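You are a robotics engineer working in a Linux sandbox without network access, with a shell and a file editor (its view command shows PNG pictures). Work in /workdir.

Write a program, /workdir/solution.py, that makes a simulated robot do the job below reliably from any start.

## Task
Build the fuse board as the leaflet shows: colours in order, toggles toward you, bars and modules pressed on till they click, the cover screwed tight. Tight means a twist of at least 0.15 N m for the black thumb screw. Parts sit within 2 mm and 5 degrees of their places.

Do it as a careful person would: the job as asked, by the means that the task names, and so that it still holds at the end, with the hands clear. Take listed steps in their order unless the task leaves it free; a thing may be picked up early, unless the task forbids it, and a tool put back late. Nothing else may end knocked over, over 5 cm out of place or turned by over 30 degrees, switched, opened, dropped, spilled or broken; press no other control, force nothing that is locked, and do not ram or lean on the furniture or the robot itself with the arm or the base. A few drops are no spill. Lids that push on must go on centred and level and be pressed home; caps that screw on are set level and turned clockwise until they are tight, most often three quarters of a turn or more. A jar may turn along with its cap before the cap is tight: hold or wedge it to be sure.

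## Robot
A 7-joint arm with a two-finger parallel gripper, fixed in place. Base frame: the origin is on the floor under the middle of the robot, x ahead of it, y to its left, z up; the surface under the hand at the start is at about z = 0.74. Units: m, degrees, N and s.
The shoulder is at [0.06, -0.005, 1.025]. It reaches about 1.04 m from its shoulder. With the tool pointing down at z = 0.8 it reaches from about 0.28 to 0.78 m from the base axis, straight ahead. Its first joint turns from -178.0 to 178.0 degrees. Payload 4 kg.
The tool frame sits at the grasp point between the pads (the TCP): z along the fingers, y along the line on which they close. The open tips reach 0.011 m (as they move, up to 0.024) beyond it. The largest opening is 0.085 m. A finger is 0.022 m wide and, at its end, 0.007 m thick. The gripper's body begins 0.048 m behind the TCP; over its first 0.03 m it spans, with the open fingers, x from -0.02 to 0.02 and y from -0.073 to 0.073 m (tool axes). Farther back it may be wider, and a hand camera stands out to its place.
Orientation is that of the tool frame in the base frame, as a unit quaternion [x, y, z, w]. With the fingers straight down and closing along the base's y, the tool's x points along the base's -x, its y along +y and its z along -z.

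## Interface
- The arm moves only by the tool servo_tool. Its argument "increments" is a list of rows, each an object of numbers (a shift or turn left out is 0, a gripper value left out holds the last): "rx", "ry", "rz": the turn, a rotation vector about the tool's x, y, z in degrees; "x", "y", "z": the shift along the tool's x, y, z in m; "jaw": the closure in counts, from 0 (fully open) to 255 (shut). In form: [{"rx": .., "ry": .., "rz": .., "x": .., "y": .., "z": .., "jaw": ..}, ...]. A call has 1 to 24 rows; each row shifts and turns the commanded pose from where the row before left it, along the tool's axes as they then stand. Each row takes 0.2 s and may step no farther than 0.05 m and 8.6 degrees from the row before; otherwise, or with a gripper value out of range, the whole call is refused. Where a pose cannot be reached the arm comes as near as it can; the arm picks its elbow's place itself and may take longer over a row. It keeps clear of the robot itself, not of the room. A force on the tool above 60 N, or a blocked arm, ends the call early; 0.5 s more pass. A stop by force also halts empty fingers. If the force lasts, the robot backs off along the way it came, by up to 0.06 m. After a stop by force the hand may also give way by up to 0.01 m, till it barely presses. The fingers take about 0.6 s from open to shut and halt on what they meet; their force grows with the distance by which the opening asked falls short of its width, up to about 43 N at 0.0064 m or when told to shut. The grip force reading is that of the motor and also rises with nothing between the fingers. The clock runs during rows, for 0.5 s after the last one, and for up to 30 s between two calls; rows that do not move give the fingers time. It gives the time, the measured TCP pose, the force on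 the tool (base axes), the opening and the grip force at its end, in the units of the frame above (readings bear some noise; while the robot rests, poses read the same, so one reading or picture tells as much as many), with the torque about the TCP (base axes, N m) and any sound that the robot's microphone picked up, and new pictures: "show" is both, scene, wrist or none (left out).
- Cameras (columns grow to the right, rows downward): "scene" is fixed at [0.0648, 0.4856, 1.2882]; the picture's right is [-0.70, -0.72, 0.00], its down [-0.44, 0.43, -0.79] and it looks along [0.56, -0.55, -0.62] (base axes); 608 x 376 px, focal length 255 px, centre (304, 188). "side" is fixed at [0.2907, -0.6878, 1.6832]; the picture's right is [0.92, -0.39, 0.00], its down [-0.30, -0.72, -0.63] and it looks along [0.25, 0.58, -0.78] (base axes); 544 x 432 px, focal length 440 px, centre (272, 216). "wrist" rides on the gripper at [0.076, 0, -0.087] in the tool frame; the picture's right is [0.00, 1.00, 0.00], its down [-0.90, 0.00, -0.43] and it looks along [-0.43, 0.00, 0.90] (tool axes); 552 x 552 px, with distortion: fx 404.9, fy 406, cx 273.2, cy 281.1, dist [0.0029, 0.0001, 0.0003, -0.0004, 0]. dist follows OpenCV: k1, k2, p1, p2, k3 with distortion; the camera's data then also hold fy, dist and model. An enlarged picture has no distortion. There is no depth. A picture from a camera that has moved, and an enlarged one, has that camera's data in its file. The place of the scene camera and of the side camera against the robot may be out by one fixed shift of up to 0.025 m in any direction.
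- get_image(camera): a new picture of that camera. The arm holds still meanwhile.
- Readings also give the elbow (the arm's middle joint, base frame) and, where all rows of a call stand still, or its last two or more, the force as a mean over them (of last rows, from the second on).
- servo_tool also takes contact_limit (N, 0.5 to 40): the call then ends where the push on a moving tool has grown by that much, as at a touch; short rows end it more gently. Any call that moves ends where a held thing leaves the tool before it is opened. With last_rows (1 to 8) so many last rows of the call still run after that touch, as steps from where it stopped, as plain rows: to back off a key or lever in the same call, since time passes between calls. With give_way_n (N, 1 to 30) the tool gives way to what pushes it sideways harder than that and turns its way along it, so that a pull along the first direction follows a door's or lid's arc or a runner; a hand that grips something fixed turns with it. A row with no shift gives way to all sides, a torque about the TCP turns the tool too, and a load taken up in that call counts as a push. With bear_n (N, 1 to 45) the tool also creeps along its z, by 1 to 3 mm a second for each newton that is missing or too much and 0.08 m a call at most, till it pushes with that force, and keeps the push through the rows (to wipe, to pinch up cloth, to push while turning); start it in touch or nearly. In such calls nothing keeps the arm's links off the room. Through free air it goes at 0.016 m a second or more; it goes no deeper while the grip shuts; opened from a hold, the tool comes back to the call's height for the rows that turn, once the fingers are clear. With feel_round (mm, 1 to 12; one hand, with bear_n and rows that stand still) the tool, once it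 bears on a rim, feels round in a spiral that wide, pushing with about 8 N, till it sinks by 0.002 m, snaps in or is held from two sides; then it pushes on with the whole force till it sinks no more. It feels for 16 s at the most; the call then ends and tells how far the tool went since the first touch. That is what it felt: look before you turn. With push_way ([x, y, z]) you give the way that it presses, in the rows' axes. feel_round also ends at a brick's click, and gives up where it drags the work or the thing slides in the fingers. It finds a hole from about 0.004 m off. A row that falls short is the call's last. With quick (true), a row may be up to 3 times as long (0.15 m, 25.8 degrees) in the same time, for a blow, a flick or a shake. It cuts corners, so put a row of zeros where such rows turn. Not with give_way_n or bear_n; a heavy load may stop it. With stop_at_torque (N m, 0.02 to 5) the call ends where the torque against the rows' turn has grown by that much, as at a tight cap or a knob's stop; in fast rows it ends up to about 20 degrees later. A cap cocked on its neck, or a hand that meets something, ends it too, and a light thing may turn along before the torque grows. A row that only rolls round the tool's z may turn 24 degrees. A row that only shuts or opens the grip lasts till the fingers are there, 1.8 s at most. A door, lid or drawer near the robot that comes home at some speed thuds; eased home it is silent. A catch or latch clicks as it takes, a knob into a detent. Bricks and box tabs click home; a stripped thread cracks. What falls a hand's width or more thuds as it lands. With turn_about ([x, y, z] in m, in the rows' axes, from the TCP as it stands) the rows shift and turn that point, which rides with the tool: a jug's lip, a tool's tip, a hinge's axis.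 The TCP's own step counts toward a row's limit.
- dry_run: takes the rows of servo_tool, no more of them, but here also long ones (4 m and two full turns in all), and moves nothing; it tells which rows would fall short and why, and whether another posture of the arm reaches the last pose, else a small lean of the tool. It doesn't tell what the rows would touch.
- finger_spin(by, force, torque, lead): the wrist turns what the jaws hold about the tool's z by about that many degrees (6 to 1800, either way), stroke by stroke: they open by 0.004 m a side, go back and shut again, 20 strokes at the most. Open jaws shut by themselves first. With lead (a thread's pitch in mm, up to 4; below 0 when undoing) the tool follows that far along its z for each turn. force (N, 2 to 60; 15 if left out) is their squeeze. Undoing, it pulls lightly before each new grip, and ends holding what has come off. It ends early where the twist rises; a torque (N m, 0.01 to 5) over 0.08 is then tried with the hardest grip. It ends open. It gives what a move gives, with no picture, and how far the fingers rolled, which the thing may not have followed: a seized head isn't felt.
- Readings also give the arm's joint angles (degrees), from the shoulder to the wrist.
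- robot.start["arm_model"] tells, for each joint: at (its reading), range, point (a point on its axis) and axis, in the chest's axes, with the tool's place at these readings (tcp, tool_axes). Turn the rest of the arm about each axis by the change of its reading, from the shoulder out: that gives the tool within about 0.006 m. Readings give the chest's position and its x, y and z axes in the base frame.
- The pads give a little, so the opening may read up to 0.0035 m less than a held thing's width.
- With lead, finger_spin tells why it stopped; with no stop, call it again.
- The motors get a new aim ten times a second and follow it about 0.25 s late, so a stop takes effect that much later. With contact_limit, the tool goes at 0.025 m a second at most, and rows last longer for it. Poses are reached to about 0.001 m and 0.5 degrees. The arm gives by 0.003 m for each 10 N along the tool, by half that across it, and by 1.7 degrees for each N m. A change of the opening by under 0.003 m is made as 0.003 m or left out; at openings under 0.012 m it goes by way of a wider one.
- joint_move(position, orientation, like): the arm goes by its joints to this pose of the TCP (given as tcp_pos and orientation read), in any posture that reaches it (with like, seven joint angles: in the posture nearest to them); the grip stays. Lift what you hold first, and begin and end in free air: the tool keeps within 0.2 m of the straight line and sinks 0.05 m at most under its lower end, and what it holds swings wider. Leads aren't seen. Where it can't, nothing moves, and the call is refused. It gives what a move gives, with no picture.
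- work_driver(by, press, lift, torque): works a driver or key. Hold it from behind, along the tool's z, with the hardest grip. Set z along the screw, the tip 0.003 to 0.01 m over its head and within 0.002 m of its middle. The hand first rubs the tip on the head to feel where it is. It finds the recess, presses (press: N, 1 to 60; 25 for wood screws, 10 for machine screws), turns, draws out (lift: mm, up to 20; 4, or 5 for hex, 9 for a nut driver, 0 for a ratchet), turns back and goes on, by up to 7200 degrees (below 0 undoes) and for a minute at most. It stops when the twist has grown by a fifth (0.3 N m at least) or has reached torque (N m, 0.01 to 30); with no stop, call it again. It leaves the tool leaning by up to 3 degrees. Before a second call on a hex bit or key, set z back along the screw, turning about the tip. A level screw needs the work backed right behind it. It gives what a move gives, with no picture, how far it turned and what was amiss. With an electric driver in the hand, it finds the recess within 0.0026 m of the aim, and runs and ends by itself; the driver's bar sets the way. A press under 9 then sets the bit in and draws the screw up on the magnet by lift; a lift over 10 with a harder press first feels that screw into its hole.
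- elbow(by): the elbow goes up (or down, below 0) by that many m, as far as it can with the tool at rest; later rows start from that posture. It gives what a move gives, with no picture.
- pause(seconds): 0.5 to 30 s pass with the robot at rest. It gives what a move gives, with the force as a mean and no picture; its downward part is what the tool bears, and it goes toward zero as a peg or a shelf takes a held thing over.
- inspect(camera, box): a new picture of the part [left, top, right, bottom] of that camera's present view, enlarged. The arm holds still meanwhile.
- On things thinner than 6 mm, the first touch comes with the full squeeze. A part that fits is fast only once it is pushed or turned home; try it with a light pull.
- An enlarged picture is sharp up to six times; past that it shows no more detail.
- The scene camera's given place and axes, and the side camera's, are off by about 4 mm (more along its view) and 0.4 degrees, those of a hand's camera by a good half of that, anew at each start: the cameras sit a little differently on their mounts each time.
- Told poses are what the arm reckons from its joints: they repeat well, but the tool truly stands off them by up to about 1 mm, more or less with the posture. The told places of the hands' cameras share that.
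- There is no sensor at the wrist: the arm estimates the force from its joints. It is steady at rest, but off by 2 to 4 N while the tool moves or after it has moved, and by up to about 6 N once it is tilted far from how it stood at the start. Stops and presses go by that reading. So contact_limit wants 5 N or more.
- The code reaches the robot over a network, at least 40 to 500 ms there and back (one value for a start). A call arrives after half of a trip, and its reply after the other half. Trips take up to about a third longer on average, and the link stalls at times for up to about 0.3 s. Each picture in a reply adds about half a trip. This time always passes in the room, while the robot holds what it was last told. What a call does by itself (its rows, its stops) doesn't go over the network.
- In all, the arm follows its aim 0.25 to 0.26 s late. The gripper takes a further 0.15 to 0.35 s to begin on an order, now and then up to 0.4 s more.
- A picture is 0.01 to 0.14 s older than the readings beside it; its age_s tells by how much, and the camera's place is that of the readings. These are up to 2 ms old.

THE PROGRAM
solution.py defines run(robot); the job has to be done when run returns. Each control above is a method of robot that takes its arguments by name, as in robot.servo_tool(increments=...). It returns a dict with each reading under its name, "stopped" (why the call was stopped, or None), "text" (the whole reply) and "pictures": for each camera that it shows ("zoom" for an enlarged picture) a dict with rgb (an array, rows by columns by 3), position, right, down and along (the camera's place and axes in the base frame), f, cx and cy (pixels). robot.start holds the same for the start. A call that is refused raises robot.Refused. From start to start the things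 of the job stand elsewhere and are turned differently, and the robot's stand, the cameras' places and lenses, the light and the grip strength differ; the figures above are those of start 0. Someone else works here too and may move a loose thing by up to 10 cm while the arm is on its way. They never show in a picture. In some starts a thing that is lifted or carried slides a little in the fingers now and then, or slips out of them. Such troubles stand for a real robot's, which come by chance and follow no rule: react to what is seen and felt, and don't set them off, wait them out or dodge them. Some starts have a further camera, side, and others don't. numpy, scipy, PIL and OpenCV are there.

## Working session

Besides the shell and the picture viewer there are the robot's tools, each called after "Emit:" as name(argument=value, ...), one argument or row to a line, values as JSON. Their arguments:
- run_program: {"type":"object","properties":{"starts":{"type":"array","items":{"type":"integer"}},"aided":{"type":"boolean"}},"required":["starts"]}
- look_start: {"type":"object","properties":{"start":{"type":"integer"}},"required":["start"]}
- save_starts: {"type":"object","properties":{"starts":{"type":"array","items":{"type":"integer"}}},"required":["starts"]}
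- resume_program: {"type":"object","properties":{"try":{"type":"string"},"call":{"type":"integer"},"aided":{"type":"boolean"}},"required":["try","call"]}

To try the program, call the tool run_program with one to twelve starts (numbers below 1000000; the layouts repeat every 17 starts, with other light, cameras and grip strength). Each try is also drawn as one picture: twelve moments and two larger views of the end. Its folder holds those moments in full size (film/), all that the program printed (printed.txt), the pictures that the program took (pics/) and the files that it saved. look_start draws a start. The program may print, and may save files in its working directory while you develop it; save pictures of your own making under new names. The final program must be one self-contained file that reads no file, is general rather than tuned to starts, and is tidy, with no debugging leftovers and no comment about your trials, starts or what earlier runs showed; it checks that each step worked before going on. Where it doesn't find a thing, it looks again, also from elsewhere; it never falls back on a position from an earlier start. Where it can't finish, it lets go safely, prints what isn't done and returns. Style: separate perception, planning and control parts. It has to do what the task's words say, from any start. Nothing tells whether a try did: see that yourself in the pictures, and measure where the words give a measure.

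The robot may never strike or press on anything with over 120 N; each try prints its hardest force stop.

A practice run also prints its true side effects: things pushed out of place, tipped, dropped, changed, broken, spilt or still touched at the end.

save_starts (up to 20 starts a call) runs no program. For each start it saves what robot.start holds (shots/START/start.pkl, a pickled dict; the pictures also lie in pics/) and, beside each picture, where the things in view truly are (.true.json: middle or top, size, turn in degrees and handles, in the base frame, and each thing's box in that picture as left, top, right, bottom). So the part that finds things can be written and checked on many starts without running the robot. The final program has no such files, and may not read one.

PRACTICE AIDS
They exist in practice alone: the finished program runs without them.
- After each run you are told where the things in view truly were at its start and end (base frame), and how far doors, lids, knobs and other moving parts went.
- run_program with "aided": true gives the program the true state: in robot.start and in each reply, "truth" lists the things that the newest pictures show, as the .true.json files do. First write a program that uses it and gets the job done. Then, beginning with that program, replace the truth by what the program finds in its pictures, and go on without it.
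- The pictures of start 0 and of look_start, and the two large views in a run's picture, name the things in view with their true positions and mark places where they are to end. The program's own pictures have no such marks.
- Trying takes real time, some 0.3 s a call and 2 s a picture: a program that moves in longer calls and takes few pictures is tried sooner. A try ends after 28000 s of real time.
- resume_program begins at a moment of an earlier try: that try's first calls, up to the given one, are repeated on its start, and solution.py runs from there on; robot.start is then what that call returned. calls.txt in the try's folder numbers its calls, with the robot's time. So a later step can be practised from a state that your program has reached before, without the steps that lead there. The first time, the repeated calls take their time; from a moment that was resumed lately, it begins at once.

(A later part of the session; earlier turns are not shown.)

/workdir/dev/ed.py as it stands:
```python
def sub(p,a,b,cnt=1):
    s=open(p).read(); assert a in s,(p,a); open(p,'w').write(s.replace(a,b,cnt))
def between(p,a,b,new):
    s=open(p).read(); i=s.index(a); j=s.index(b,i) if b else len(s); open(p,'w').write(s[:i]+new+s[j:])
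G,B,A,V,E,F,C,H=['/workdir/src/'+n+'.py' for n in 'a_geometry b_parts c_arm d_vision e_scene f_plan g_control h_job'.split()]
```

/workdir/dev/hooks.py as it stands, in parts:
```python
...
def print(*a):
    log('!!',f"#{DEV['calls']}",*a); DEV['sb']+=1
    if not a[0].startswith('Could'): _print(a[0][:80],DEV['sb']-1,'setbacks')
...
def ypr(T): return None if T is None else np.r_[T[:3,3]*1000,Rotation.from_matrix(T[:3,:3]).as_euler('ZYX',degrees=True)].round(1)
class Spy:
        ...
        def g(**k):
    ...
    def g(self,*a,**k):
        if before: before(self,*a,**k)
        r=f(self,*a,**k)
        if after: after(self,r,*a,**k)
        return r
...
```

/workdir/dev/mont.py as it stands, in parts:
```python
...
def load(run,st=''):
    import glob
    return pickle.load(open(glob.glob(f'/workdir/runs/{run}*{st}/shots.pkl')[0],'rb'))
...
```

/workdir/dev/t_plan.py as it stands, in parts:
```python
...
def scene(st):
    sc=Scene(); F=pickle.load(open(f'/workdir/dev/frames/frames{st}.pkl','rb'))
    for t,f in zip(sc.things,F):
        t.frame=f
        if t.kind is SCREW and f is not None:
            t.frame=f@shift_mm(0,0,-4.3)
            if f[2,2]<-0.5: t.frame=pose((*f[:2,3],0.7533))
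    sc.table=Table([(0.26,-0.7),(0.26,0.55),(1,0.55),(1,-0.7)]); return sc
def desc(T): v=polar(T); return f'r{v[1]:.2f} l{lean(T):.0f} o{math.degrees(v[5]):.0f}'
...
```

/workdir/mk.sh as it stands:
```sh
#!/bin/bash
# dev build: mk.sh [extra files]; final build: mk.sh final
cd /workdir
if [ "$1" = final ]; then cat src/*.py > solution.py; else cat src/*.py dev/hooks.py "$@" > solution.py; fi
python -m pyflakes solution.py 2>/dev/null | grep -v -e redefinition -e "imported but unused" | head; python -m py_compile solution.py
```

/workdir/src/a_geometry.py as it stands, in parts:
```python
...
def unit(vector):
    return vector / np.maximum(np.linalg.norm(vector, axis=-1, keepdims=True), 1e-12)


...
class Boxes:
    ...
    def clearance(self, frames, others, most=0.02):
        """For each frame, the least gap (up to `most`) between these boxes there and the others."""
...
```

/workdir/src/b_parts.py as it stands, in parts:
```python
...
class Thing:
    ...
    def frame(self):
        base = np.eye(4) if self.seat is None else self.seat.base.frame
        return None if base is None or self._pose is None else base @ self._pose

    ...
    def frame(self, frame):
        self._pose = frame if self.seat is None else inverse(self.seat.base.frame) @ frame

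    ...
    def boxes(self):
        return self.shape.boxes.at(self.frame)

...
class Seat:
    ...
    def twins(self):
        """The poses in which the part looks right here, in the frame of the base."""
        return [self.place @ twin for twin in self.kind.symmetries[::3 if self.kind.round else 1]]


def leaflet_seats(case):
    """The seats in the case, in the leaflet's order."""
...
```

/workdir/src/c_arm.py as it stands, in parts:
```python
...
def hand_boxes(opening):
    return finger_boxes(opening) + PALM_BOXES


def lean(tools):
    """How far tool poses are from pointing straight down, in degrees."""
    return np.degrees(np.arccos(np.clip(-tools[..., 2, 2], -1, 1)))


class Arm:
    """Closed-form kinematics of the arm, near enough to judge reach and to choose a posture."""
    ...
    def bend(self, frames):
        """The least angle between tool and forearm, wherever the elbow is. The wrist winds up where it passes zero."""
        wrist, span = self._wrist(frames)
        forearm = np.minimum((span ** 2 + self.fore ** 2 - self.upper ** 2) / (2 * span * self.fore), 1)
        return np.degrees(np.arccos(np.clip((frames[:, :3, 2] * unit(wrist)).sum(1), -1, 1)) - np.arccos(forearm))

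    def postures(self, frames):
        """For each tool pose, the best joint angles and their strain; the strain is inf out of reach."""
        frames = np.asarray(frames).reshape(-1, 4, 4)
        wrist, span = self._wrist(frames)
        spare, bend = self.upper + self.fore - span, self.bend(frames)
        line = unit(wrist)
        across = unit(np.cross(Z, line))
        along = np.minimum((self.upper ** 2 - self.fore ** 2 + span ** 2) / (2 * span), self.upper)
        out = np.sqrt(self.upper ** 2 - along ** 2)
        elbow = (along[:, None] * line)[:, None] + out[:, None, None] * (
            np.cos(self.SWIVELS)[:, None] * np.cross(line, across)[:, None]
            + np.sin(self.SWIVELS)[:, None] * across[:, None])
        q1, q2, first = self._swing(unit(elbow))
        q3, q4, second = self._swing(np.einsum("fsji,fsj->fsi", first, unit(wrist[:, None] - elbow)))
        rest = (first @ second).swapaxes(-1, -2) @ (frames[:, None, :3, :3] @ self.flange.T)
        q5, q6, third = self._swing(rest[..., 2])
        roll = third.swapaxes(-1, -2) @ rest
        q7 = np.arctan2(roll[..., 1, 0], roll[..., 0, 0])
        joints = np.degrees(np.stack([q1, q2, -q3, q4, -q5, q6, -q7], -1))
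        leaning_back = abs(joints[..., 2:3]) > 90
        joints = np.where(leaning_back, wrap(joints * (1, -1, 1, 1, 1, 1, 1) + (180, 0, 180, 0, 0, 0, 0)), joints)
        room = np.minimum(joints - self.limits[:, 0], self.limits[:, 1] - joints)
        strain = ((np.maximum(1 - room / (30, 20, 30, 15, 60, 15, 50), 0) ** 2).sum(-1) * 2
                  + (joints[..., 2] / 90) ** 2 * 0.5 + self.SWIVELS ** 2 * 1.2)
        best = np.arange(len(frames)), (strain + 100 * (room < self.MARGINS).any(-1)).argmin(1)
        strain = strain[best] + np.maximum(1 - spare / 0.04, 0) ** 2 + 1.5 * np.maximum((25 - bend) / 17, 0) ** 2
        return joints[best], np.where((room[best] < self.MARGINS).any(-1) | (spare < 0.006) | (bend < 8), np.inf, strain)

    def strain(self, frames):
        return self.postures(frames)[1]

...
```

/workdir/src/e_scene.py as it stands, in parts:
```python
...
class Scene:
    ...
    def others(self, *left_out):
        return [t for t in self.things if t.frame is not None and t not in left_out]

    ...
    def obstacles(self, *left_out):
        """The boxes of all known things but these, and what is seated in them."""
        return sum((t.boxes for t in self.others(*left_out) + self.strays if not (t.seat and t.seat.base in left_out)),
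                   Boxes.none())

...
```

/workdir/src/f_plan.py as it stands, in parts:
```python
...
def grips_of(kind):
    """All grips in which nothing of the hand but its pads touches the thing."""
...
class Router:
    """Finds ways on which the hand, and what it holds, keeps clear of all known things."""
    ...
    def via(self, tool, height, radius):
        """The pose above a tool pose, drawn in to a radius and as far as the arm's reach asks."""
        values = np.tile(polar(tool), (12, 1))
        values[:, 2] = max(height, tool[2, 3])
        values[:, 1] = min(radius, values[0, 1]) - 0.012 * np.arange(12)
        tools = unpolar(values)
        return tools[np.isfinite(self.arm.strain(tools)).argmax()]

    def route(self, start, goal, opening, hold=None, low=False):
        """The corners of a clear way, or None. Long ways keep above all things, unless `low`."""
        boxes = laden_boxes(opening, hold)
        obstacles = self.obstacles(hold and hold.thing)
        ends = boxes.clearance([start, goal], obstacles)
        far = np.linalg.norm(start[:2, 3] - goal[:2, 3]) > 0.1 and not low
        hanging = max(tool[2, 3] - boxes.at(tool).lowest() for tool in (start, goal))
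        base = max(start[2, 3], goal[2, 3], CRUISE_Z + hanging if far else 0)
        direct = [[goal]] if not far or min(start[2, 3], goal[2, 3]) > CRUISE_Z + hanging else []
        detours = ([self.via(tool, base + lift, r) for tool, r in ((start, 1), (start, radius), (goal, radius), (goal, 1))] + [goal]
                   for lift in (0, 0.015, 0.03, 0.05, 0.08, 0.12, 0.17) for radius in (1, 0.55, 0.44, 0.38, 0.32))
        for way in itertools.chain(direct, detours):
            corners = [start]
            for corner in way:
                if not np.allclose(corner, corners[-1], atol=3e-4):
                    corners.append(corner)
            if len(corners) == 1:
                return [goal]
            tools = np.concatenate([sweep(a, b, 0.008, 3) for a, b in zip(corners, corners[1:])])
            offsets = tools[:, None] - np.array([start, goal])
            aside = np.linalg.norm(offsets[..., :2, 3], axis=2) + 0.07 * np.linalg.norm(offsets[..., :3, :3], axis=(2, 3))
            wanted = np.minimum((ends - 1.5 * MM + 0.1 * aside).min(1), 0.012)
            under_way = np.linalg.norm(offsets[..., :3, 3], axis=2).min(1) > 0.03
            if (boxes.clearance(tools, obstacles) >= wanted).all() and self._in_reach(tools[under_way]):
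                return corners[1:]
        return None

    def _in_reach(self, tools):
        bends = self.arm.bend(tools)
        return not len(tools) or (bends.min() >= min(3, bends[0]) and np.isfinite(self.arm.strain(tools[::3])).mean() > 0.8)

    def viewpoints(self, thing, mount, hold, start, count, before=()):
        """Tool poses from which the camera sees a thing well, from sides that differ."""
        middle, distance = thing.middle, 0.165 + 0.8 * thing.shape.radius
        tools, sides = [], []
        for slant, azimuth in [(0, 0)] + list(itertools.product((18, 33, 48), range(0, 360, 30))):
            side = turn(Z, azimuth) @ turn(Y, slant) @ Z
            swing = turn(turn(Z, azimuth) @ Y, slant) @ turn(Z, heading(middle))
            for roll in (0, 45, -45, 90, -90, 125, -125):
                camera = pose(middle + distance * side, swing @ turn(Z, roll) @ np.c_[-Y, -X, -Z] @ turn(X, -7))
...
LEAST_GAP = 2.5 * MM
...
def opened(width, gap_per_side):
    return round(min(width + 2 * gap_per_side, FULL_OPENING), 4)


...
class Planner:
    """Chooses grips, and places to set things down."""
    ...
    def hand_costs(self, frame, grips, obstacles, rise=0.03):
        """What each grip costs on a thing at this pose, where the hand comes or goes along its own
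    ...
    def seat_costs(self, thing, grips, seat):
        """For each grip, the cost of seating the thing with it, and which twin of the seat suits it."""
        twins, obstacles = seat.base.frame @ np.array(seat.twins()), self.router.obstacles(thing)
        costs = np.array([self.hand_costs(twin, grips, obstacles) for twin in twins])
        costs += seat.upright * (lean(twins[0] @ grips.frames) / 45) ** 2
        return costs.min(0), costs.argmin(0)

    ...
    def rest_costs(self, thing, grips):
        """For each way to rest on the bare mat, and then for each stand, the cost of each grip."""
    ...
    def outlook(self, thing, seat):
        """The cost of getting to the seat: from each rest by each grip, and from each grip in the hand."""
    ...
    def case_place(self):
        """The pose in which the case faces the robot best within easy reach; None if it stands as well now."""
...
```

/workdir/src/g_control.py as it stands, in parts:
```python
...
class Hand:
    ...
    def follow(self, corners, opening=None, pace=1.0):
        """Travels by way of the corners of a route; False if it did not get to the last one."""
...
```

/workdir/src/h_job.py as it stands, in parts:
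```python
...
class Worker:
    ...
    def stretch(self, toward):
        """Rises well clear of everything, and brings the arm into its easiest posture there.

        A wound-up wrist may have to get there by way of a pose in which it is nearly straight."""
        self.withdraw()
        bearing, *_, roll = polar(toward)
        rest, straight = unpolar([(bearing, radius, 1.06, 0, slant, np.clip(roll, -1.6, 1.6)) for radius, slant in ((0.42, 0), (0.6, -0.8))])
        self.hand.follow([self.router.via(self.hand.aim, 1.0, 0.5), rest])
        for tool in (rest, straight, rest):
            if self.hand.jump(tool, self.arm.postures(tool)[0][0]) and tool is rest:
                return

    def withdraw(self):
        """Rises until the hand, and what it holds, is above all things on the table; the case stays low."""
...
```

```bash
cd /workdir && python - <<'EOF'
exec(open('/workdir/dev/ed.py').read())
sub(A,"""        forearm = np.minimum((span ** 2 + self.fore ** 2 - self.upper ** 2) / (2 * span * self.fore), 1)
        return np.degrees(np.arccos(np.clip((frames[:, :3, 2] * unit(wrist)).sum(1), -1, 1)) - np.arccos(forearm))
""","""        cosines = (frames[:, :3, 2] * unit(wrist)).sum(1), (span ** 2 + self.fore ** 2 - self.upper ** 2) / (2 * span * self.fore)
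        tool, forearm = np.degrees(np.arccos(np.clip(cosines, -1, 1)))
        return tool - forearm
""")
EOF
cat > /tmp/d1.py <<'EOF'
import sys; sys.argv=['x']
exec(open('/workdir/dev/t_plan.py').read().split("if __name__")[0])
start=pickle.load(open('/workdir/shots/0/start.pkl','rb')); arm=Arm(start)
for st,k in ((19,1),(32,0),(32,1)):
    sc=scene(st); ro=Router(arm,sc); pl=Planner(ro); pc=pl.case_place(); sc.case.frame=pc
    seat=leaflet_seats(sc.case)[k]; th=next(t for t in sc.things if t.kind is seat.kind); g=grips_of(th.kind)
    print(st,ypr(th.frame),[ (t.kind.name,(t.middle*1000).round()) for t in sc.others(th) if np.linalg.norm(t.middle-th.middle)<0.15])
    se=pl.seat_costs(th,g,seat)[0]; re=pl.rest_costs(th,g); hc=pl.hand_costs(th.frame,g,ro.obstacles(th)); fr,fh=pl.outlook(th,seat)
    print(len(g),np.isfinite(se).sum(),np.isfinite(re).sum(1),np.isfinite(hc).sum(),np.isfinite(fh).sum(),np.isfinite(fh+hc).sum())
    T=seat.frame@g.frames; ok=np.isfinite(se); print(' seat leans',sorted(set(zip(lean(T[ok]).round(),arm.bend(T[ok]).round(-1))))[:30])
    ok=np.isfinite(re).any(0); print(' rest-able seat leans',sorted(set(zip(lean(T[ok]).round(),arm.bend(T[ok]).round(-1))))[:12])
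EOF
python /tmp/d1.py | sed 's/np.float64//g'
```

```text
19 [ 436.3 -300.4  746.6 -119.    -0.3   89.6] [('blue bar', array([ 506., -270.,  766.])), ('cable entry', array([ 554., -302.,  762.])), ('cable entry', array([ 554., -238.,  761.])), ('cable entry', array([ 520., -178.,  752.]))]
10022 1396 [874 882] 587 1396 0
 seat leans [((0.0), (50.0)), ((15.0), (20.0)), ((15.0), (30.0)), ((15.0), (50.0)), ((15.0), (60.0)), ((15.0), (80.0)), ((30.0), (-10.0)), ((30.0), (-0.0)), ((30.0), (50.0)), ((30.0), (60.0)), ((30.0), (70.0)), ((30.0), (110.0)), ((45.0), (60.0)), ((45.0), (70.0)), ((45.0), (80.0)), ((60.0), (60.0)), ((60.0), (70.0)), ((60.0), (80.0)), ((60.0), (90.0))]
 rest-able seat leans [((30.0), (-10.0)), ((30.0), (110.0)), ((30.0), (120.0)), ((45.0), (-40.0)), ((45.0), (130.0)), ((60.0), (-70.0)), ((60.0), (140.0)), ((75.0), (-70.0)), ((75.0), (-60.0)), ((75.0), (150.0)), ((90.0), (-40.0)), ((90.0), (-30.0))]
32 [ 488.6 -272.8  767.7   88.3   -3.4  174.8] [('cover tray', array([ 585., -337.,  750.])), ('green bar', array([ 407., -328.,  746.])), ('cable entry', array([ 509., -366.,  762.])), ('cable entry', array([ 519., -302.,  762.])), ('cable entry', array([ 492., -178.,  758.]))]
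10022 1340 [874 882] 344 1340 0
 seat leans [((0.0), (50.0)), ((0.0), (60.0)), ((15.0), (20.0)), ((15.0), (30.0)), ((15.0), (50.0)), ((15.0), (60.0)), ((15.0), (80.0)), ((15.0), (90.0)), ((30.0), (60.0)), ((30.0), (70.0)), ((45.0), (60.0)), ((45.0), (70.0)), ((60.0), (70.0)), ((60.0), (80.0))]
 rest-able seat leans [((30.0), (-10.0)), ((30.0), (-0.0)), ((30.0), (120.0)), ((45.0), (-40.0)), ((45.0), (-30.0)), ((45.0), (130.0)), ((60.0), (-70.0)), ((60.0), (140.0)), ((75.0), (-70.0)), ((75.0), (-60.0)), ((75.0), (150.0)), ((75.0), (160.0))]
32 [ 412.7 -322.8  746.1  133.5    0.3  -88. ] [('blue bar', array([ 489., -272.,  760.])), ('cable entry', array([ 509., -366.,  762.])), ('cable entry', array([ 519., -302.,  762.]))]
10022 1340 [874 882] 230 1340 0
 seat leans [((0.0), (50.0)), ((0.0), (60.0)), ((15.0), (30.0)), ((15.0), (50.0)), ((15.0), (60.0)), ((15.0), (70.0)), ((15.0), (80.0)), ((15.0), (90.0)), ((30.0), (50.0)), ((30.0), (70.0)), ((30.0), (80.0)), ((45.0), (50.0)), ((45.0), (60.0)), ((45.0), (90.0)), ((60.0), (60.0)), ((60.0), (100.0)), ((60.0), (110.0))]
 rest-able seat leans [((30.0), (0.0)), ((30.0), (120.0)), ((45.0), (-30.0)), ((45.0), (130.0)), ((60.0), (-50.0)), ((60.0), (140.0)), ((75.0), (-50.0)), ((75.0), (150.0)), ((90.0), (-40.0)), ((90.0), (-30.0)), ((90.0), (-20.0)), ((90.0), (-10.0))]
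```

```bash
cd /workdir && cat > /tmp/d1.py <<'EOF'
import sys; sys.argv=['x']
exec(open('/workdir/dev/t_plan.py').read().split("if __name__")[0])
start=pickle.load(open('/workdir/shots/0/start.pkl','rb')); arm=Arm(start); print(arm.limits.tolist(),arm.upper,arm.fore,arm.hand)
for st,k in ((19,1),(32,0)):
    sc=scene(st); ro=Router(arm,sc); pl=Planner(ro); pc=pl.case_place(); sc.case.frame=pc
    seat=leaflet_seats(sc.case)[k]; th=next(t for t in sc.things if t.kind is seat.kind); g=grips_of(th.kind)
    re=pl.rest_costs(th,g); ok=np.isfinite(re).any(0)&(lean(seat.frame@g.frames)<50); g=g[ok]; seen={}
    for tw in seat.twins():
        T=sc.case.frame@tw@g.frames; J,S=arm.postures(T); B_=arm.bend(T)
        for i in range(len(g)):
            room=hand_boxes(opened(g.widths[i],LEAST_GAP)).clearance(T[i],ro.obstacles(th))[0]
            key=(desc(T[i])[6:],round(g.widths[i]*1000))
            if key not in seen or room>seen[key][0]: seen[key]=(room,J[i].round(),round(S[i],1),round(B_[i]))
    for k,v in seen.items(): print(st,k,round(v[0]*1000,1),*v[1:])
EOF
python /tmp/d1.py; for r in 35:180:200 38:134:152 39:120:146; do IFS=: read a b c <<<$r; awk -v a=$b -v b=$c '{ if (match($0,/^   #[0-9]+/)) n=substr($0,5,RLENGTH-4)+0; if (n>=a && n<=b && /q\[/) print }' runs/019_start$a/log.txt | sed -E 's/ +/ /g; s/(rel\[[^]]*\] )?F \[[^]]*\]//' | cut -c1-110; echo; done
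```

```text
[[-175.0, 175.0], [-126.0, 126.0], [-175.0, 175.0], [2.0, 145.0], [-175.0, 175.0], [-117.0, 117.0], [-175.0, 175.0]] 0.4208286824825514 0.31440930329746924 0.30950014539576554
19 ('l45 o173', 84) -10.8 [  17.   52.   39.  128. -145.   51.  -41.] inf -37
19 ('l45 o-7', 84) -8.0 [  17.   52.   39.  128. -145.   51.  139.] inf -37
19 ('l30 o-7', 84) 7.5 [ -5.  80.  -0.  17.   3. 113.   5.] 1.7 113
19 ('l30 o173', 84) 7.7 [   2.   41.   15.  116. -114.   15.  -62.] inf -5
32 ('l45 o177', 84) -10.8 [  36.   58.   49.  125. -143.   51.  -55.] inf -35
32 ('l45 o-3', 84) -8.0 [  36.   58.   49.  125. -142.   51.  124.] inf -35
32 ('l30 o-3', 84) -25.6 [  4.  87. -63.   0.  65. 123.   2.] inf 123
32 ('l30 o177', 84) 7.7 [ -8.  42. -15. 112. 114.   8.  73.] inf -3
 #181 360s se24 [ 534.5 -237.7 879.2] e1.2/0.3  w84.0 q[ 35 52 72 114 -56 25 83] 
 #182 365s se21 [499. -61.4 808.2] e2.6/0.5  w84.0 q[ 48 56 61 107 -27 42 108] 
 #183 366s se1 [496.2 -61.1 809. ] e0.4/0.4  w84.0 q[ 49 56 61 108 -26 42 108] 
 #191 375s se1 [496.8 -60.9 788.4] e0.7/0.5  w85.3 q[ 48 58 59 108 -28 39 108] 
 #192 376s se4 [496.8 -43.4 819.3] e0.9/0.7  w85.3 q[ 51 55 62 107 -25 44 105] 
 #193 378s se8 [496.7 -44.2 872. ] e1.2/0.6  w85.3 q[ 54 50 67 105 -21 50 105] 
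 #195 382s se15 [ 499.9 -283.8 840.2] e1.0/0.5  w85.3 q[ 7 54 59 88 -34 60 116] 
 #197 387s se20 [ 486.1 -310.6 837.3] e1.4/0.5  w85.3 q[-18 62 61 72 -57 94 44] 
 #199 391s se20 [ 457.6 -290.5 831.3] e0.9/0.6  w85.3 q[-14 55 67 115 -89 81 -1] 

 #136 283s se24 [ 484.4 -205.1 879.7] e0.5/0.4  w83.9 q[-14 53 2 64 17 93 -36] 
 #137 287s se17 [ 508.8 -126.6 810.3] e1.3/0.4  w83.9 q[-15 71 -12 45 16 109 6] 
 #146 298s se1 [ 511.7 -125.5 790.2] e0.0/0.0  w85.3 q[-14 73 -11 44 16 108 6] 
 #147 300s se4 [ 536.4 -125.1 815.2] e0.5/0.1  w85.3 q[-13 76 -10 32 16 117 8] 
 #148 302s se9 [ 501.9 -116.5 873.1] e0.8/0.1  w85.3 q[ -6 64 12 48 0 112 16] 
 #150 307s se20 [ 523.4 -234.5 848. ] e0.5/0.2  w85.3 q[-10 49 19 74 0 71 0] 
 #152 311s se16 [ 478.6 -250.6 841.7] e1.2/0.3  w85.3 q[-41 34 6 108 -46 38 8] 

 #121 271s se24 [ 449.3 -271.1 876.1] e0.7/0.3  w84.0 q[-82 49 -45 93 -4 54 11] 
 #122 276s se24 [580.8 -57.6 875.5] e1.0/0.4  w84.0 q[ -10 27 1 116 -38 12 -119] 
 #123 279s se10 [588.6 -26.7 803.5] e1.8/0.5  w84.0 q[ -18 39 -18 120 -44 -11 -128] 
 #130 287s se4 [589.7 -25.7 804.7] e0.3/0.6  w84.0 q[ -15 38 -15 119 -46 -9 -127] 
 #131 288s se4 [589.1 -26.5 804.4] e1.2/0.6  w84.0 q[ -15 38 -14 119 -47 -8 -126] 
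 #140 300s se1 [591.1 -26.2 783.6] e0.1/0.0  w85.1 q[ -18 42 -19 119 -44 -13 -127] 
 #141 302s se4 [572.4 -26.5 812.3] e2.4/0.5  w85.1 q[ -17 36 -16 122 -47 -9 -126] 
 #142 304s se9 [572.8 -26.1 871.8] e0.8/0.0  w85.1 q[ 0 26 7 120 -50 8 -127] 
 #144 309s se20 [ 498.6 -298.7 847.7] e1.9/0.7  w85.1 q[-24 34 18 106 -30 28 -97] 
 #146 314s se19 [ 517.8 -311.5 848.1] e1.8/0.4  w85.1 q[-33 56 4 56 -5 85 -39] 
```

```bash
cd /workdir && python - <<'EOF'
exec(open('/workdir/dev/ed.py').read())
sub(A,"(bend < 8), np.inf","(bend < -15), np.inf")
sub(F,"""            if (boxes.clearance(tools, obstacles) >= wanted).all() and self._in_reach(tools[under_way]):
""","""            if (boxes.clearance(tools, obstacles) >= wanted).all() and self._in_reach(tools[under_way], least_bend):
""")
sub(F,"""        far = np.linalg.norm(start[:2, 3]""","""        least_bend = min(6, *self.arm.bend(np.array([start, goal]))) - 3
        far = np.linalg.norm(start[:2, 3]""")
between(F,"    def _in_reach(self","    def viewpoints",'''    def _in_reach(self, tools, least_bend):
        return not len(tools) or (self.arm.bend(tools).min() > least_bend and np.isfinite(self.arm.strain(tools[::3])).mean() > 0.8)

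''')
sub(H,"""        self.hand.follow([self.router.via(self.hand.aim, 1.0, 0.5), rest])
""","""        self.hand.follow([self.router.via(self.hand.aim, 1.0, 0.55)])
""")
sub(H,"""and tool is rest:
                return
""","""and tool is rest:
                return
        self.hand.follow([rest])
""")
EOF
./mk.sh && (timeout 560 python dev/t_plan.py "range(17,26)" bar,blank,entry,isol,teal > /tmp/a1.txt 2>&1 & timeout 560 python dev/t_plan.py "range(26,34)" bar,blank,entry,isol,teal > /tmp/a2.txt 2>&1; wait; cat /tmp/a1.txt /tmp/a2.txt | grep -v case | cut -c1-230 | sed -E 's/ o-?[0-9]+//g; s/ c[0-9.]+//g')
```

```text
    blue bar [ 520 -339] t104: [w23 r0.57 l14 > mat r0.59 l0] [w84 r0.59 l60 > seat r0.52 l30]  1.3
    teal leak [768 273] t1: [w36 r0.75 l16 > mat r0.47 l15] [w45 r0.47 l0 > seat r0.44 l0]  1.3
    blank [819 189] t90: [w64 r0.78 l15 > mat r0.47 l15] [w54 r0.47 l45 > mat r0.50 l45] [w45 r0.50 l0 > seat r0.47 l0]  1.5
    green bar [ 473 -497] t90: [w23 r0.64 l1 > mat r0.66 l0] [w84 r0.66 l60 > seat r0.55 l30]  0.7
    blank [779  39] t90: [w64 r0.72 l16 > mat r0.33 l15] [w54 r0.33 l45 > mat r0.56 l45] [w45 r0.57 l0 > seat r0.49 l0]  1.6
    green bar [ 430 -297] t90: [w23 r0.47 l1 > mat r0.50 l0] [w84 r0.50 l60 > seat r0.55 l30]  0.7
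    red isola [783 429] t102: [w45 r0.86 l33 > mat r0.30 l45] [w45 r0.30 l45 > mat r0.31 l45] [w45 r0.31 l0 > seat r0.49 l0]  0.8
    blank [767 150] t90: [w54 r0.71 l15 > mat r0.30 l15] [w54 r0.30 l45 > mat r0.31 l45] [w45 r0.31 l0 > seat r0.50 l0]  1.6
    green bar [ 461 -466] t94: [w84 r0.61 l4 > mat r0.66 l0] [w84 r0.66 l60 > seat r0.55 l30]  0.7
    cable ent [ 499 -279] t1: [w30 r0.52 l1 > mat r0.36 l0] [w14 r0.35 l0 > seat r0.59 l0]  1.0
    blank [760  46] t78: [w64 r0.70 l16 > mat r0.41 l15] [w54 r0.42 l45 > mat r0.64 l45] [w45 r0.64 l0 > seat r0.49 l0]  1.5
    blank [766 128] t90: [w45 r0.73 l15 > mat r0.36 l15] [w54 r0.36 l45 > mat r0.63 l45] [w45 r0.64 l0 > seat r0.50 l0]  1.7
    green bar [ 411 -422] t93: [w84 r0.55 l48 > seat r0.47 l45]  0.5
  again [510. -80. -90.]
    red isola [794 348] t93: [w45 r0.83 l42 > mat r0.53 l45] [w45 r0.54 l45 > mat r0.50 l45] [w45 r0.50 l0 > seat r0.43 l0]  0.9
    blank [703 105] t89: [w64 r0.65 l1 > mat r0.36 l0] [w54 r0.36 l45 > mat r0.53 l45] [w45 r0.53 l0 > seat r0.46 l0]  1.8
    blank [768 217] t89: [w64 r0.74 l16 > mat r0.47 l15] [w54 r0.47 l45 > mat r0.53 l45] [w45 r0.53 l0 > seat r0.47 l0]  1.7
    green bar [ 420 -321] t92: [w84 r0.48 l6 > mat r0.67 l0] [w84 r0.67 l60 > seat r0.55 l30]  0.7
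    cable ent [ 483 -131] t62: [w30 r0.44 l3 > mat r0.45 l60] [w14 r0.44 l0 > seat r0.58 l0]  1.1
    blank [715 321] t91: [w64 r0.73 l16 > mat r0.31 l15] [w54 r0.31 l45 > mat r0.31 l45] [w45 r0.31 l0 > seat r0.48 l0]  1.6
    blue bar [ 539 -270] t88: [w23 r0.54 l2 > mat r0.53 l0] [w84 r0.53 l60 > seat r0.50 l30]  0.7
    teal leak [769 274] t1: [w36 r0.75 l16 > mat r0.50 l15] [w45 r0.50 l0 > seat r0.42 l0]  0.7
    blank [808  83] t93: [w54 r0.75 l35 > mat r0.57 l60] [w45 r0.57 l0 > seat r0.45 l0]  1.3
    green bar [ 457 -251] t94: [w23 r0.47 l4 > mat r0.62 l0] [w84 r0.62 l45 > seat r0.47 l45]  0.8
    red isola [803 429] t97: [w45 r0.88 l39 > mat r0.62 l45] [w45 r0.62 l60 > seat r0.38 l30]  0.6
    teal leak [761 299] t0: [w36 r0.76 l15 > mat r0.62 l15] [w45 r0.62 l0 > seat r0.38 l0]  0.7
    blank [799 140] t91: [w54 r0.76 l31 > mat r0.62 l60] [w45 r0.62 l0 > seat r0.40 l0]  1.5
    green bar [ 474 -455] t95: [w84 r0.61 l10 > mat r0.57 l0] [w84 r0.57 l60 > seat r0.52 l30]  0.8
    blank [713 148] t90: [w64 r0.67 l2 > mat r0.44 l0] [w54 r0.44 l45 > mat r0.44 l45] [w45 r0.44 l0 > seat r0.44 l0]  1.7
    blank [769 254] t91: [w64 r0.75 l16 > mat r0.44 l15] [w54 r0.44 l45 > mat r0.44 l45] [w45 r0.44 l0 > seat r0.45 l0]  1.6
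    blue bar [ 561 -155] t95: [w23 r0.52 l8 > mat r0.62 l0] [w84 r0.62 l60 > seat r0.42 l30]  1.4
    green bar [ 492 -473] t90: [w84 r0.64 l60 > seat r0.43 l30]  1.1
  again [520. -30. -90.]
    red isola [785 399] t102: [w45 r0.84 l33 > mat r0.44 l45] [w45 r0.44 l45 > mat r0.50 l45] [w45 r0.50 l0 > seat r0.44 l0]  1.5
    blank [757 166] t89: [w64 r0.72 l16 > mat r0.44 l15] [w54 r0.44 l45 > mat r0.44 l45] [w45 r0.44 l0 > seat r0.46 l0]  1.6
    green bar [ 383 -556] t127: [w84 r0.64 l22 > mat r0.67 l15] [w84 r0.66 l60 > seat r0.57 l30]  0.7
    red isola [744 349] t100: [w45 r0.79 l20 > mat r0.31 l30] [w45 r0.30 l45 > mat r0.61 l45] [w45 r0.61 l0 > seat r0.46 l0]  0.8
    blank [717  71] t89: [w54 r0.65 l16 > mat r0.33 l15] [w54 r0.32 l45 > mat r0.63 l45] [w45 r0.64 l0 > seat r0.51 l0]  1.6
    blue bar [ 547 -265] t93: [w84 r0.55 l3 > mat r0.53 l0] [w84 r0.53 l60 > seat r0.52 l30]  0.7
    green bar [ 481 -362] t93: [w23 r0.55 l3 > mat r0.59 l0] [w84 r0.59 l60 > seat r0.54 l30]  0.7
    cable ent [ 625 -305] t1: [w30 r0.64 l1 > mat r0.47 l0] [w14 r0.47 l0 > seat r0.57 l0]  1.1
    red isola [839 347] t101: [w45 r0.87 l34 > mat r0.53 l45] [w45 r0.54 l45 > mat r0.50 l45] [w45 r0.50 l0 > seat r0.44 l0]  0.8
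    teal leak [769 274] t1: [w36 r0.75 l16 > mat r0.47 l15] [w45 r0.47 l0 > seat r0.44 l0]  0.7
    blank [820 143] t90: [w64 r0.77 l16 > mat r0.47 l15] [w54 r0.47 l45 > mat r0.50 l45] [w45 r0.50 l0 > seat r0.48 l0]  1.5
    green bar [ 454 -560] t102: [w23 r0.68 l13 > mat r0.66 l0] [w84 r0.66 l60 > seat r0.54 l30]  0.7
    blank [776 165] t92: [w64 r0.73 l13 > mat r0.44 l30] [w54 r0.44 l45 > mat r0.63 l45] [w45 r0.64 l0 > seat r0.49 l0]  1.5
    green bar [ 429 -267] t93: [w23 r0.46 l3 > mat r0.58 l0] [w84 r0.58 l45 > seat r0.41 l45]  0.8
  again [500. -30. -90.]
    teal leak [788 253] t92: [w42 r0.81 l21 > mat r0.39 l30] [w45 r0.44 l45 > mat r0.62 l45] [w45 r0.62 l0 > seat r0.42 l0]  1.0
    blank [698 142] t86: [w54 r0.66 l28 > mat r0.62 l60] [w45 r0.62 l0 > seat r0.44 l0]  1.5
    blue bar [ 417 -401] t90: [w84 r0.53 l60 > seat r0.53 l30]  0.5
    green bar [ 420 -502] t95: [w84 r0.62 l6 > mat r0.69 l0] [w84 r0.69 l60 > seat r0.56 l30]  0.7
    blank [735  83] t88: [w64 r0.68 l4 > mat r0.66 l15] [w45 r0.65 l60 > seat r0.50 l30]  1.1
    blank [684 292] t11: [w18 r0.69 l4 > mat r0.31 l15] [w45 r0.32 l0 > seat r0.51 l0]  1.3
    blue bar [ 489 -272] t174: [w84 r0.50 l35 > mat r0.30 l60] [w84 r0.30 l60 > seat r0.57 l30]  0.6
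    green bar [ 407 -328] t88: [w84 r0.48 l58 > seat r0.59 l30]  0.5
    cable ent [ 529 -502] t88: [w26 r0.68 l3 > mat r0.36 l0] [w30 r0.35 l45 > mat r0.35 l45] [w14 r0.35 l0 > seat r0.62 l0]  1.4
    cable ent [ 519 -302] t111: [w30 r0.55 l7 > mat r0.30 l15] [w30 r0.30 l45 > mat r0.35 l45] [w14 r0.35 l0 > seat r0.63 l0]  1.4
  again [520. -30. -90.]
    blank [707 150] t90: [w64 r0.67 l1 > mat r0.41 l0] [w54 r0.41 l45 > mat r0.41 l45] [w45 r0.41 l0 > seat r0.45 l0]  1.7
    green bar [ 485 -511] t96: [w23 r0.66 l6 > mat r0.60 l0] [w84 r0.60 l60 > seat r0.53 l30]  0.8
    teal leak [773 272] t1: [w36 r0.76 l16 > mat r0.50 l15] [w45 r0.50 l0 > seat r0.44 l0]  0.6
    blank [817 204] t90: [w64 r0.78 l16 > mat r0.47 l15] [w54 r0.47 l45 > mat r0.53 l45] [w45 r0.53 l0 > seat r0.47 l0]  1.7
```

Emit:
run_program(
  starts=[53,58,61,64,66,62],
)

```text
start 53: the program ran to its end; ended at 708 s after 336 calls; force stops 2, the hardest at 60 N; side effects: none; picture: runs/020_start53/film.png
truly, at the start (base frame, m): fuse board case middle [0.561, -0.016, 0.784], turned -4.0 degrees; black cable entry middle [0.554, -0.237, 0.762], turned -90.0 degrees; black cable entry middle [0.554, -0.301, 0.762], turned -90.0 degrees; black cable entry middle [0.52, -0.177, 0.753], turned 21.0 degrees; black cable entry middle [0.492, -0.492, 0.753], turned 132.0 degrees; white fuse board cover middle [0.684, -0.333, 0.776], turned -90.0 degrees; red isolator module middle [0.784, 0.43, 0.764], turned 0.0 degrees; teal leakage module middle [0.718, 0.324, 0.789], turned -90.0 degrees; black breaker module middle [0.604, 0.363, 0.789], turned -90.0 degrees; yellow breaker module middle [0.604, 0.222, 0.789], turned -90.0 degrees; blue breaker module middle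 [0.604, 0.269, 0.789], turned -90.0 degrees; orange breaker module middle [0.604, 0.175, 0.789], turned -90.0 degrees; purple breaker module middle [0.604, 0.41, 0.789], turned -90.0 degrees; green breaker module middle [0.604, 0.316, 0.789], turned -90.0 degrees; grey blank module middle [0.718, 0.256, 0.785], turned -90.0 degrees; grey blank module middle [0.767, 0.151, 0.758], turned -48.0 degrees
truly, at the end (base frame, m): fuse board case middle [0.568, -0.011, 0.784], turned -89.0 degrees; black cable entry middle [0.554, -0.237, 0.762], turned -90.0 degrees; black cable entry middle [0.554, -0.301, 0.762], turned -90.0 degrees; black cable entry middle [0.52, -0.177, 0.753], turned 21.0 degrees; black cable entry middle [0.492, -0.492, 0.753], turned 132.0 degrees; white fuse board cover middle [0.684, -0.333, 0.776], turned -90.0 degrees; red isolator module middle [0.784, 0.43, 0.764], turned 0.0 degrees; teal leakage module middle [0.718, 0.324, 0.789], turned -90.0 degrees; black breaker module middle [0.604, 0.363, 0.789], turned -90.0 degrees; yellow breaker module middle [0.604, 0.222, 0.789], turned -90.0 degrees; blue breaker module middle [0.604, 0.269, 0.789], turned -90.0 degrees; orange breaker module middle [0.604, 0.175, 0.789], turned -90.0 degrees; purple breaker module middle [0.604, 0.41, 0.789], turned -90.0 degrees; green breaker module middle [0.604, 0.316, 0.789], turned -90.0 degrees; grey blank module middle [0.718, 0.256, 0.785], turned -90.0 degrees; grey blank module middle [0.767, 0.151, 0.758], turned -48.0 degrees
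Not done: fit the green bar; fit the cable entry; fit the cable entry; fit the c 6 setbacks

start 58: the program ran to its end; ended at 2103 s after 1023 calls; force stops 0; side effects: none; picture: runs/020_start58/film.png
truly, at the start (base frame, m): fuse board case middle [0.566, -0.025, 0.784], turned 13.0 degrees; black cable entry middle [0.583, -0.198, 0.762], turned -119.0 degrees; black cable entry middle [0.604, -0.301, 0.762], turned -90.0 degrees; black cable entry middle [0.604, -0.365, 0.762], turned -90.0 degrees; black cable entry middle [0.621, -0.465, 0.762], turned 36.0 degrees; white fuse board cover middle [0.734, -0.333, 0.776], turned -90.0 degrees; red isolator module middle [0.802, 0.429, 0.764], turned 89.0 degrees; teal leakage module middle [0.761, 0.299, 0.789], turned -91.0 degrees; black breaker module middle [0.647, 0.339, 0.789], turned -91.0 degrees; yellow breaker module middle [0.646, 0.198, 0.789], turned -91.0 degrees; blue breaker module middle [0.646, 0.245, 0.789], turned -91.0 degrees; orange breaker module middle [0.645, 0.151, 0.789], turned -91.0 degrees; purple breaker module middle [0.648, 0.386, 0.789], turned -91.0 degrees; green breaker module middle [0.647, 0.292, 0.789], turned -91.0 degrees; grey blank module middle [0.799, 0.14, 0.758], turned -38.0 degrees; grey blank module middle [0.759, 0.175, 0.785], turned -91.0 degrees
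truly, at the end (base frame, m): fuse board case middle [0.46, -0.03, 0.784], turned -89.0 degrees; black cable entry middle [0.542, 0.06, 0.781], turned -89.0 degrees; black cable entry middle [0.543, -0.06, 0.781], turned 90.0 degrees; black cable entry middle [0.542, 0.0, 0.781], turned 90.0 degrees; black cable entry middle [0.543, -0.12, 0.781], turned -90.0 degrees; white fuse board cover middle [0.46, -0.03, 0.821], turned -89.0 degrees; red isolator module middle [0.438, 0.06, 0.804], turned -89.0 degrees; teal leakage module middle [0.437, 0.024, 0.803], turned -89.0 degrees; black breaker module middle [0.438, -0.004, 0.804], turned -89.0 degrees; yellow breaker module middle [0.438, -0.021, 0.804], turned -89.0 degrees; blue breaker module middle [0.438, -0.039, 0.804], turned -89.0 degrees; orange breaker module middle [0.439, -0.057, 0.804], turned -89.0 degrees; purple breaker module middle [0.439, -0.076, 0.804], turned -89.0 degrees; green breaker module middle [0.439, -0.094, 0.804], turned -89.0 degrees; grey blank module middle [0.439, -0.13, 0.8], turned 91.0 degrees; grey blank module middle [0.439, -0.112, 0.8], turned -89.0 degrees
The fuse board is built. 6 setbacks

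start 61: the program ran to its end; ended at 2319 s after 1212 calls; force stops 0; side effects: none; picture: runs/020_start61/film.png
truly, at the start (base frame, m): fuse board case middle [0.497, -0.124, 0.784], turned 167.0 degrees; black cable entry middle [0.504, -0.337, 0.762], turned -90.0 degrees; black cable entry middle [0.477, -0.464, 0.762], turned 72.0 degrees; black cable entry middle [0.498, -0.299, 0.762], turned 176.0 degrees; black cable entry middle [0.487, -0.593, 0.753], turned 141.0 degrees; white fuse board cover middle [0.634, -0.433, 0.776], turned -90.0 degrees; red isolator module middle [0.744, 0.348, 0.762], turned 50.0 degrees; teal leakage module middle [0.668, 0.224, 0.789], turned -90.0 degrees; black breaker module middle [0.554, 0.263, 0.789], turned -90.0 degrees; yellow breaker module middle [0.554, 0.122, 0.789], turned -90.0 degrees; blue breaker module middle [0.554, 0.169, 0.789], turned -90.0 degrees; orange breaker module middle [0.554, 0.075, 0.789], turned -90.0 degrees; purple breaker module middle [0.554, 0.31, 0.789], turned -90.0 degrees; green breaker module middle [0.554, 0.216, 0.789], turned -90.0 degrees; grey blank module middle [0.668, 0.156, 0.785], turned -90.0 degrees; grey blank module middle [0.717, 0.07, 0.758], turned 19.0 degrees
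truly, at the end (base frame, m): fuse board case middle [0.541, -0.121, 0.784], turned -90.0 degrees; black cable entry middle [0.624, -0.21, 0.781], turned -89.0 degrees; black cable entry middle [0.623, -0.03, 0.781], turned -90.0 degrees; black cable entry middle [0.623, -0.15, 0.781], turned -90.0 degrees; black cable entry middle [0.623, -0.09, 0.781], turned -90.0 degrees; white fuse board cover middle [0.54, -0.12, 0.821], turned -90.0 degrees; red isolator module middle [0.518, -0.031, 0.804], turned -90.0 degrees; teal leakage module middle [0.518, -0.067, 0.804], turned -90.0 degrees; black breaker module middle [0.519, -0.094, 0.804], turned -90.0 degrees; yellow breaker module middle [0.519, -0.112, 0.804], turned -90.0 degrees; blue breaker module middle [0.519, -0.13, 0.804], turned -90.0 degrees; orange breaker module middle [0.519, -0.148, 0.804], turned -90.0 degrees; purple breaker module middle [0.519, -0.166, 0.803], turned -90.0 degrees; green breaker module middle [0.519, -0.184, 0.804], turned -90.0 degrees; grey blank module middle [0.519, -0.202, 0.8], turned 90.0 degrees; grey blank module middle [0.519, -0.22, 0.8], turned 90.0 degrees
The fuse board is built. 11 setbacks

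start 64: the program ran to its end; ended at 1822 s after 869 calls; force stops 0; side effects: none; picture: runs/020_start64/film.png
truly, at the start (base frame, m): fuse board case middle [0.524, -0.011, 0.784], turned -180.0 degrees; black cable entry middle [0.503, -0.153, 0.753], turned 115.0 degrees; black cable entry middle [0.554, -0.301, 0.762], turned -90.0 degrees; black cable entry middle [0.554, -0.365, 0.762], turned -90.0 degrees; black cable entry middle [0.56, -0.465, 0.762], turned -146.0 degrees; white fuse board cover middle [0.684, -0.333, 0.776], turned -90.0 degrees; red isolator module middle [0.718, 0.398, 0.789], turned -90.0 degrees; teal leakage module middle [0.787, 0.255, 0.764], turned 0.0 degrees; black breaker module middle [0.604, 0.363, 0.789], turned -90.0 degrees; yellow breaker module middle [0.604, 0.222, 0.789], turned -90.0 degrees; blue breaker module middle [0.604, 0.269, 0.789], turned -90.0 degrees; orange breaker module middle [0.604, 0.175, 0.789], turned -90.0 degrees; purple breaker module middle [0.604, 0.41, 0.789], turned -90.0 degrees; green breaker module middle [0.604, 0.316, 0.789], turned -90.0 degrees; grey blank module middle [0.698, 0.142, 0.756], turned -90.0 degrees; grey blank module middle [0.718, 0.2, 0.785], turned -90.0 degrees
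truly, at the end (base frame, m): fuse board case middle [0.499, -0.03, 0.784], turned -90.0 degrees; black cable entry middle [0.582, 0.059, 0.781], turned -90.0 degrees; black cable entry middle [0.582, -0.061, 0.781], turned 90.0 degrees; black cable entry middle [0.582, 0.0, 0.781], turned 90.0 degrees; black cable entry middle [0.582, -0.12, 0.781], turned -90.0 degrees; white fuse board cover middle [0.684, -0.333, 0.776], turned -90.0 degrees; red isolator module middle [0.478, 0.06, 0.804], turned -90.0 degrees; teal leakage module middle [0.478, 0.025, 0.804], turned -90.0 degrees; black breaker module middle [0.478, -0.003, 0.804], turned -90.0 degrees; yellow breaker module middle [0.478, -0.021, 0.804], turned -90.0 degrees; blue breaker module middle [0.478, -0.039, 0.804], turned -90.0 degrees; orange breaker module middle [0.478, -0.057, 0.804], turned -90.0 degrees; purple breaker module middle [0.478, -0.075, 0.804], turned -90.0 degrees; green breaker module middle [0.478, -0.093, 0.804], turned -90.0 degrees; grey blank module middle [0.32, 0.121, 0.775], turned 20.0 degrees; grey blank module middle [0.321, -0.32, 0.775], turned -160.0 degrees
Not done: fit the blank; fit the blank; fit the comb; fit the cover; fit the thu 13 setbacks

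start 66: the program ran to its end; ended at 1622 s after 857 calls; force stops 0; side effects: none; picture: runs/020_start66/film.png
truly, at the start (base frame, m): fuse board case middle [0.472, -0.026, 0.784], turned -180.0 degrees; black cable entry middle [0.492, -0.177, 0.758], turned -111.0 degrees; black cable entry middle [0.518, -0.301, 0.762], turned -87.0 degrees; black cable entry middle [0.509, -0.365, 0.762], turned -92.0 degrees; black cable entry middle [0.528, -0.501, 0.747], turned 37.0 degrees; white fuse board cover middle [0.64, -0.337, 0.776], turned -92.0 degrees; red isolator module middle [0.706, 0.409, 0.788], turned 177.0 degrees; teal leakage module middle [0.668, 0.324, 0.789], turned -90.0 degrees; black breaker module middle [0.554, 0.363, 0.789], turned -90.0 degrees; yellow breaker module middle [0.554, 0.222, 0.789], turned -90.0 degrees; blue breaker module middle [0.554, 0.269, 0.789], turned -90.0 degrees; orange breaker module middle [0.554, 0.175, 0.789], turned -90.0 degrees; purple breaker module middle [0.554, 0.41, 0.789], turned -90.0 degrees; green breaker module middle [0.554, 0.316, 0.789], turned -90.0 degrees; grey blank module middle [0.706, 0.151, 0.758], turned -53.0 degrees; grey blank module middle [0.636, 0.177, 0.784], turned -178.0 degrees
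truly, at the end (base frame, m): fuse board case middle [0.529, -0.03, 0.784], turned -90.0 degrees; black cable entry middle [0.612, 0.001, 0.781], turned -90.0 degrees; black cable entry middle [0.612, -0.119, 0.781], turned -90.0 degrees; black cable entry middle [0.612, 0.06, 0.781], turned -90.0 degrees; black cable entry middle [0.612, -0.059, 0.781], turned -90.0 degrees; white fuse board cover middle [0.64, -0.337, 0.776], turned -92.0 degrees; red isolator module middle [0.508, 0.061, 0.804], turned -90.0 degrees; teal leakage module middle [0.507, 0.025, 0.803], turned -90.0 degrees; black breaker module middle [0.508, -0.002, 0.804], turned -90.0 degrees; yellow breaker module middle [0.508, -0.02, 0.804], turned -90.0 degrees; blue breaker module middle [0.508, -0.039, 0.804], turned -90.0 degrees; orange breaker module middle [0.508, -0.056, 0.804], turned -90.0 degrees; purple breaker module middle [0.508, -0.074, 0.804], turned -90.0 degrees; green breaker module middle [0.508, -0.092, 0.804], turned -90.0 degrees; grey blank module middle [0.321, -0.159, 0.775], turned 0.0 degrees; grey blank module middle [0.508, -0.11, 0.799], turned -90.0 degrees
Not done: fit the blank; fit the comb; fit the cover; fit the thumb screw; fit t 13 setbacks

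start 62: the program ran to its end; ended at 2966 s after 1342 calls; force stops 0; side effects: none; picture: runs/020_start62/film.png
truly, at the start (base frame, m): fuse board case middle [0.633, -0.071, 0.784], turned -158.0 degrees; black cable entry middle [0.625, -0.305, 0.762], turned 94.0 degrees; black cable entry middle [0.604, -0.351, 0.762], turned -90.0 degrees; black cable entry middle [0.604, -0.415, 0.762], turned -90.0 degrees; black cable entry middle [0.604, -0.479, 0.762], turned -90.0 degrees; white fuse board cover middle [0.734, -0.383, 0.776], turned -90.0 degrees; red isolator module middle [0.838, 0.347, 0.763], turned 0.0 degrees; teal leakage module middle [0.768, 0.274, 0.789], turned -90.0 degrees; black breaker module middle [0.654, 0.313, 0.789], turned -90.0 degrees; yellow breaker module middle [0.654, 0.172, 0.789], turned -90.0 degrees; blue breaker module middle [0.654, 0.219, 0.789], turned -90.0 degrees; orange breaker module middle [0.654, 0.125, 0.789], turned -90.0 degrees; purple breaker module middle [0.654, 0.36, 0.789], turned -90.0 degrees; green breaker module middle [0.654, 0.266, 0.789], turned -90.0 degrees; grey blank module middle [0.768, 0.206, 0.785], turned -90.0 degrees; grey blank module middle [0.819, 0.142, 0.758], turned -4.0 degrees
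truly, at the end (base frame, m): fuse board case middle [0.519, -0.08, 0.784], turned -90.0 degrees; black cable entry middle [0.602, -0.17, 0.781], turned 90.0 degrees; black cable entry middle [0.602, -0.11, 0.781], turned -90.0 degrees; black cable entry middle [0.602, 0.01, 0.781], turned -90.0 degrees; black cable entry middle [0.602, -0.05, 0.781], turned -90.0 degrees; white fuse board cover middle [0.519, -0.08, 0.821], turned -90.0 degrees; red isolator module middle [0.497, 0.01, 0.804], turned -90.0 degrees; teal leakage module middle [0.497, -0.026, 0.803], turned -90.0 degrees; black breaker module middle [0.497, -0.052, 0.803], turned -90.0 degrees; yellow breaker module middle [0.497, -0.07, 0.803], turned -90.0 degrees; blue breaker module middle [0.497, -0.088, 0.804], turned -90.0 degrees; orange breaker module middle [0.497, -0.106, 0.804], turned -90.0 degrees; purple breaker module middle [0.497, -0.124, 0.804], turned -90.0 degrees; green breaker module middle [0.497, -0.142, 0.804], turned -90.0 degrees; grey blank module middle [0.497, -0.16, 0.799], turned -90.0 degrees; grey blank module middle [0.496, -0.179, 0.8], turned -90.0 degrees
The fuse board is built. 20 setbacks
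```

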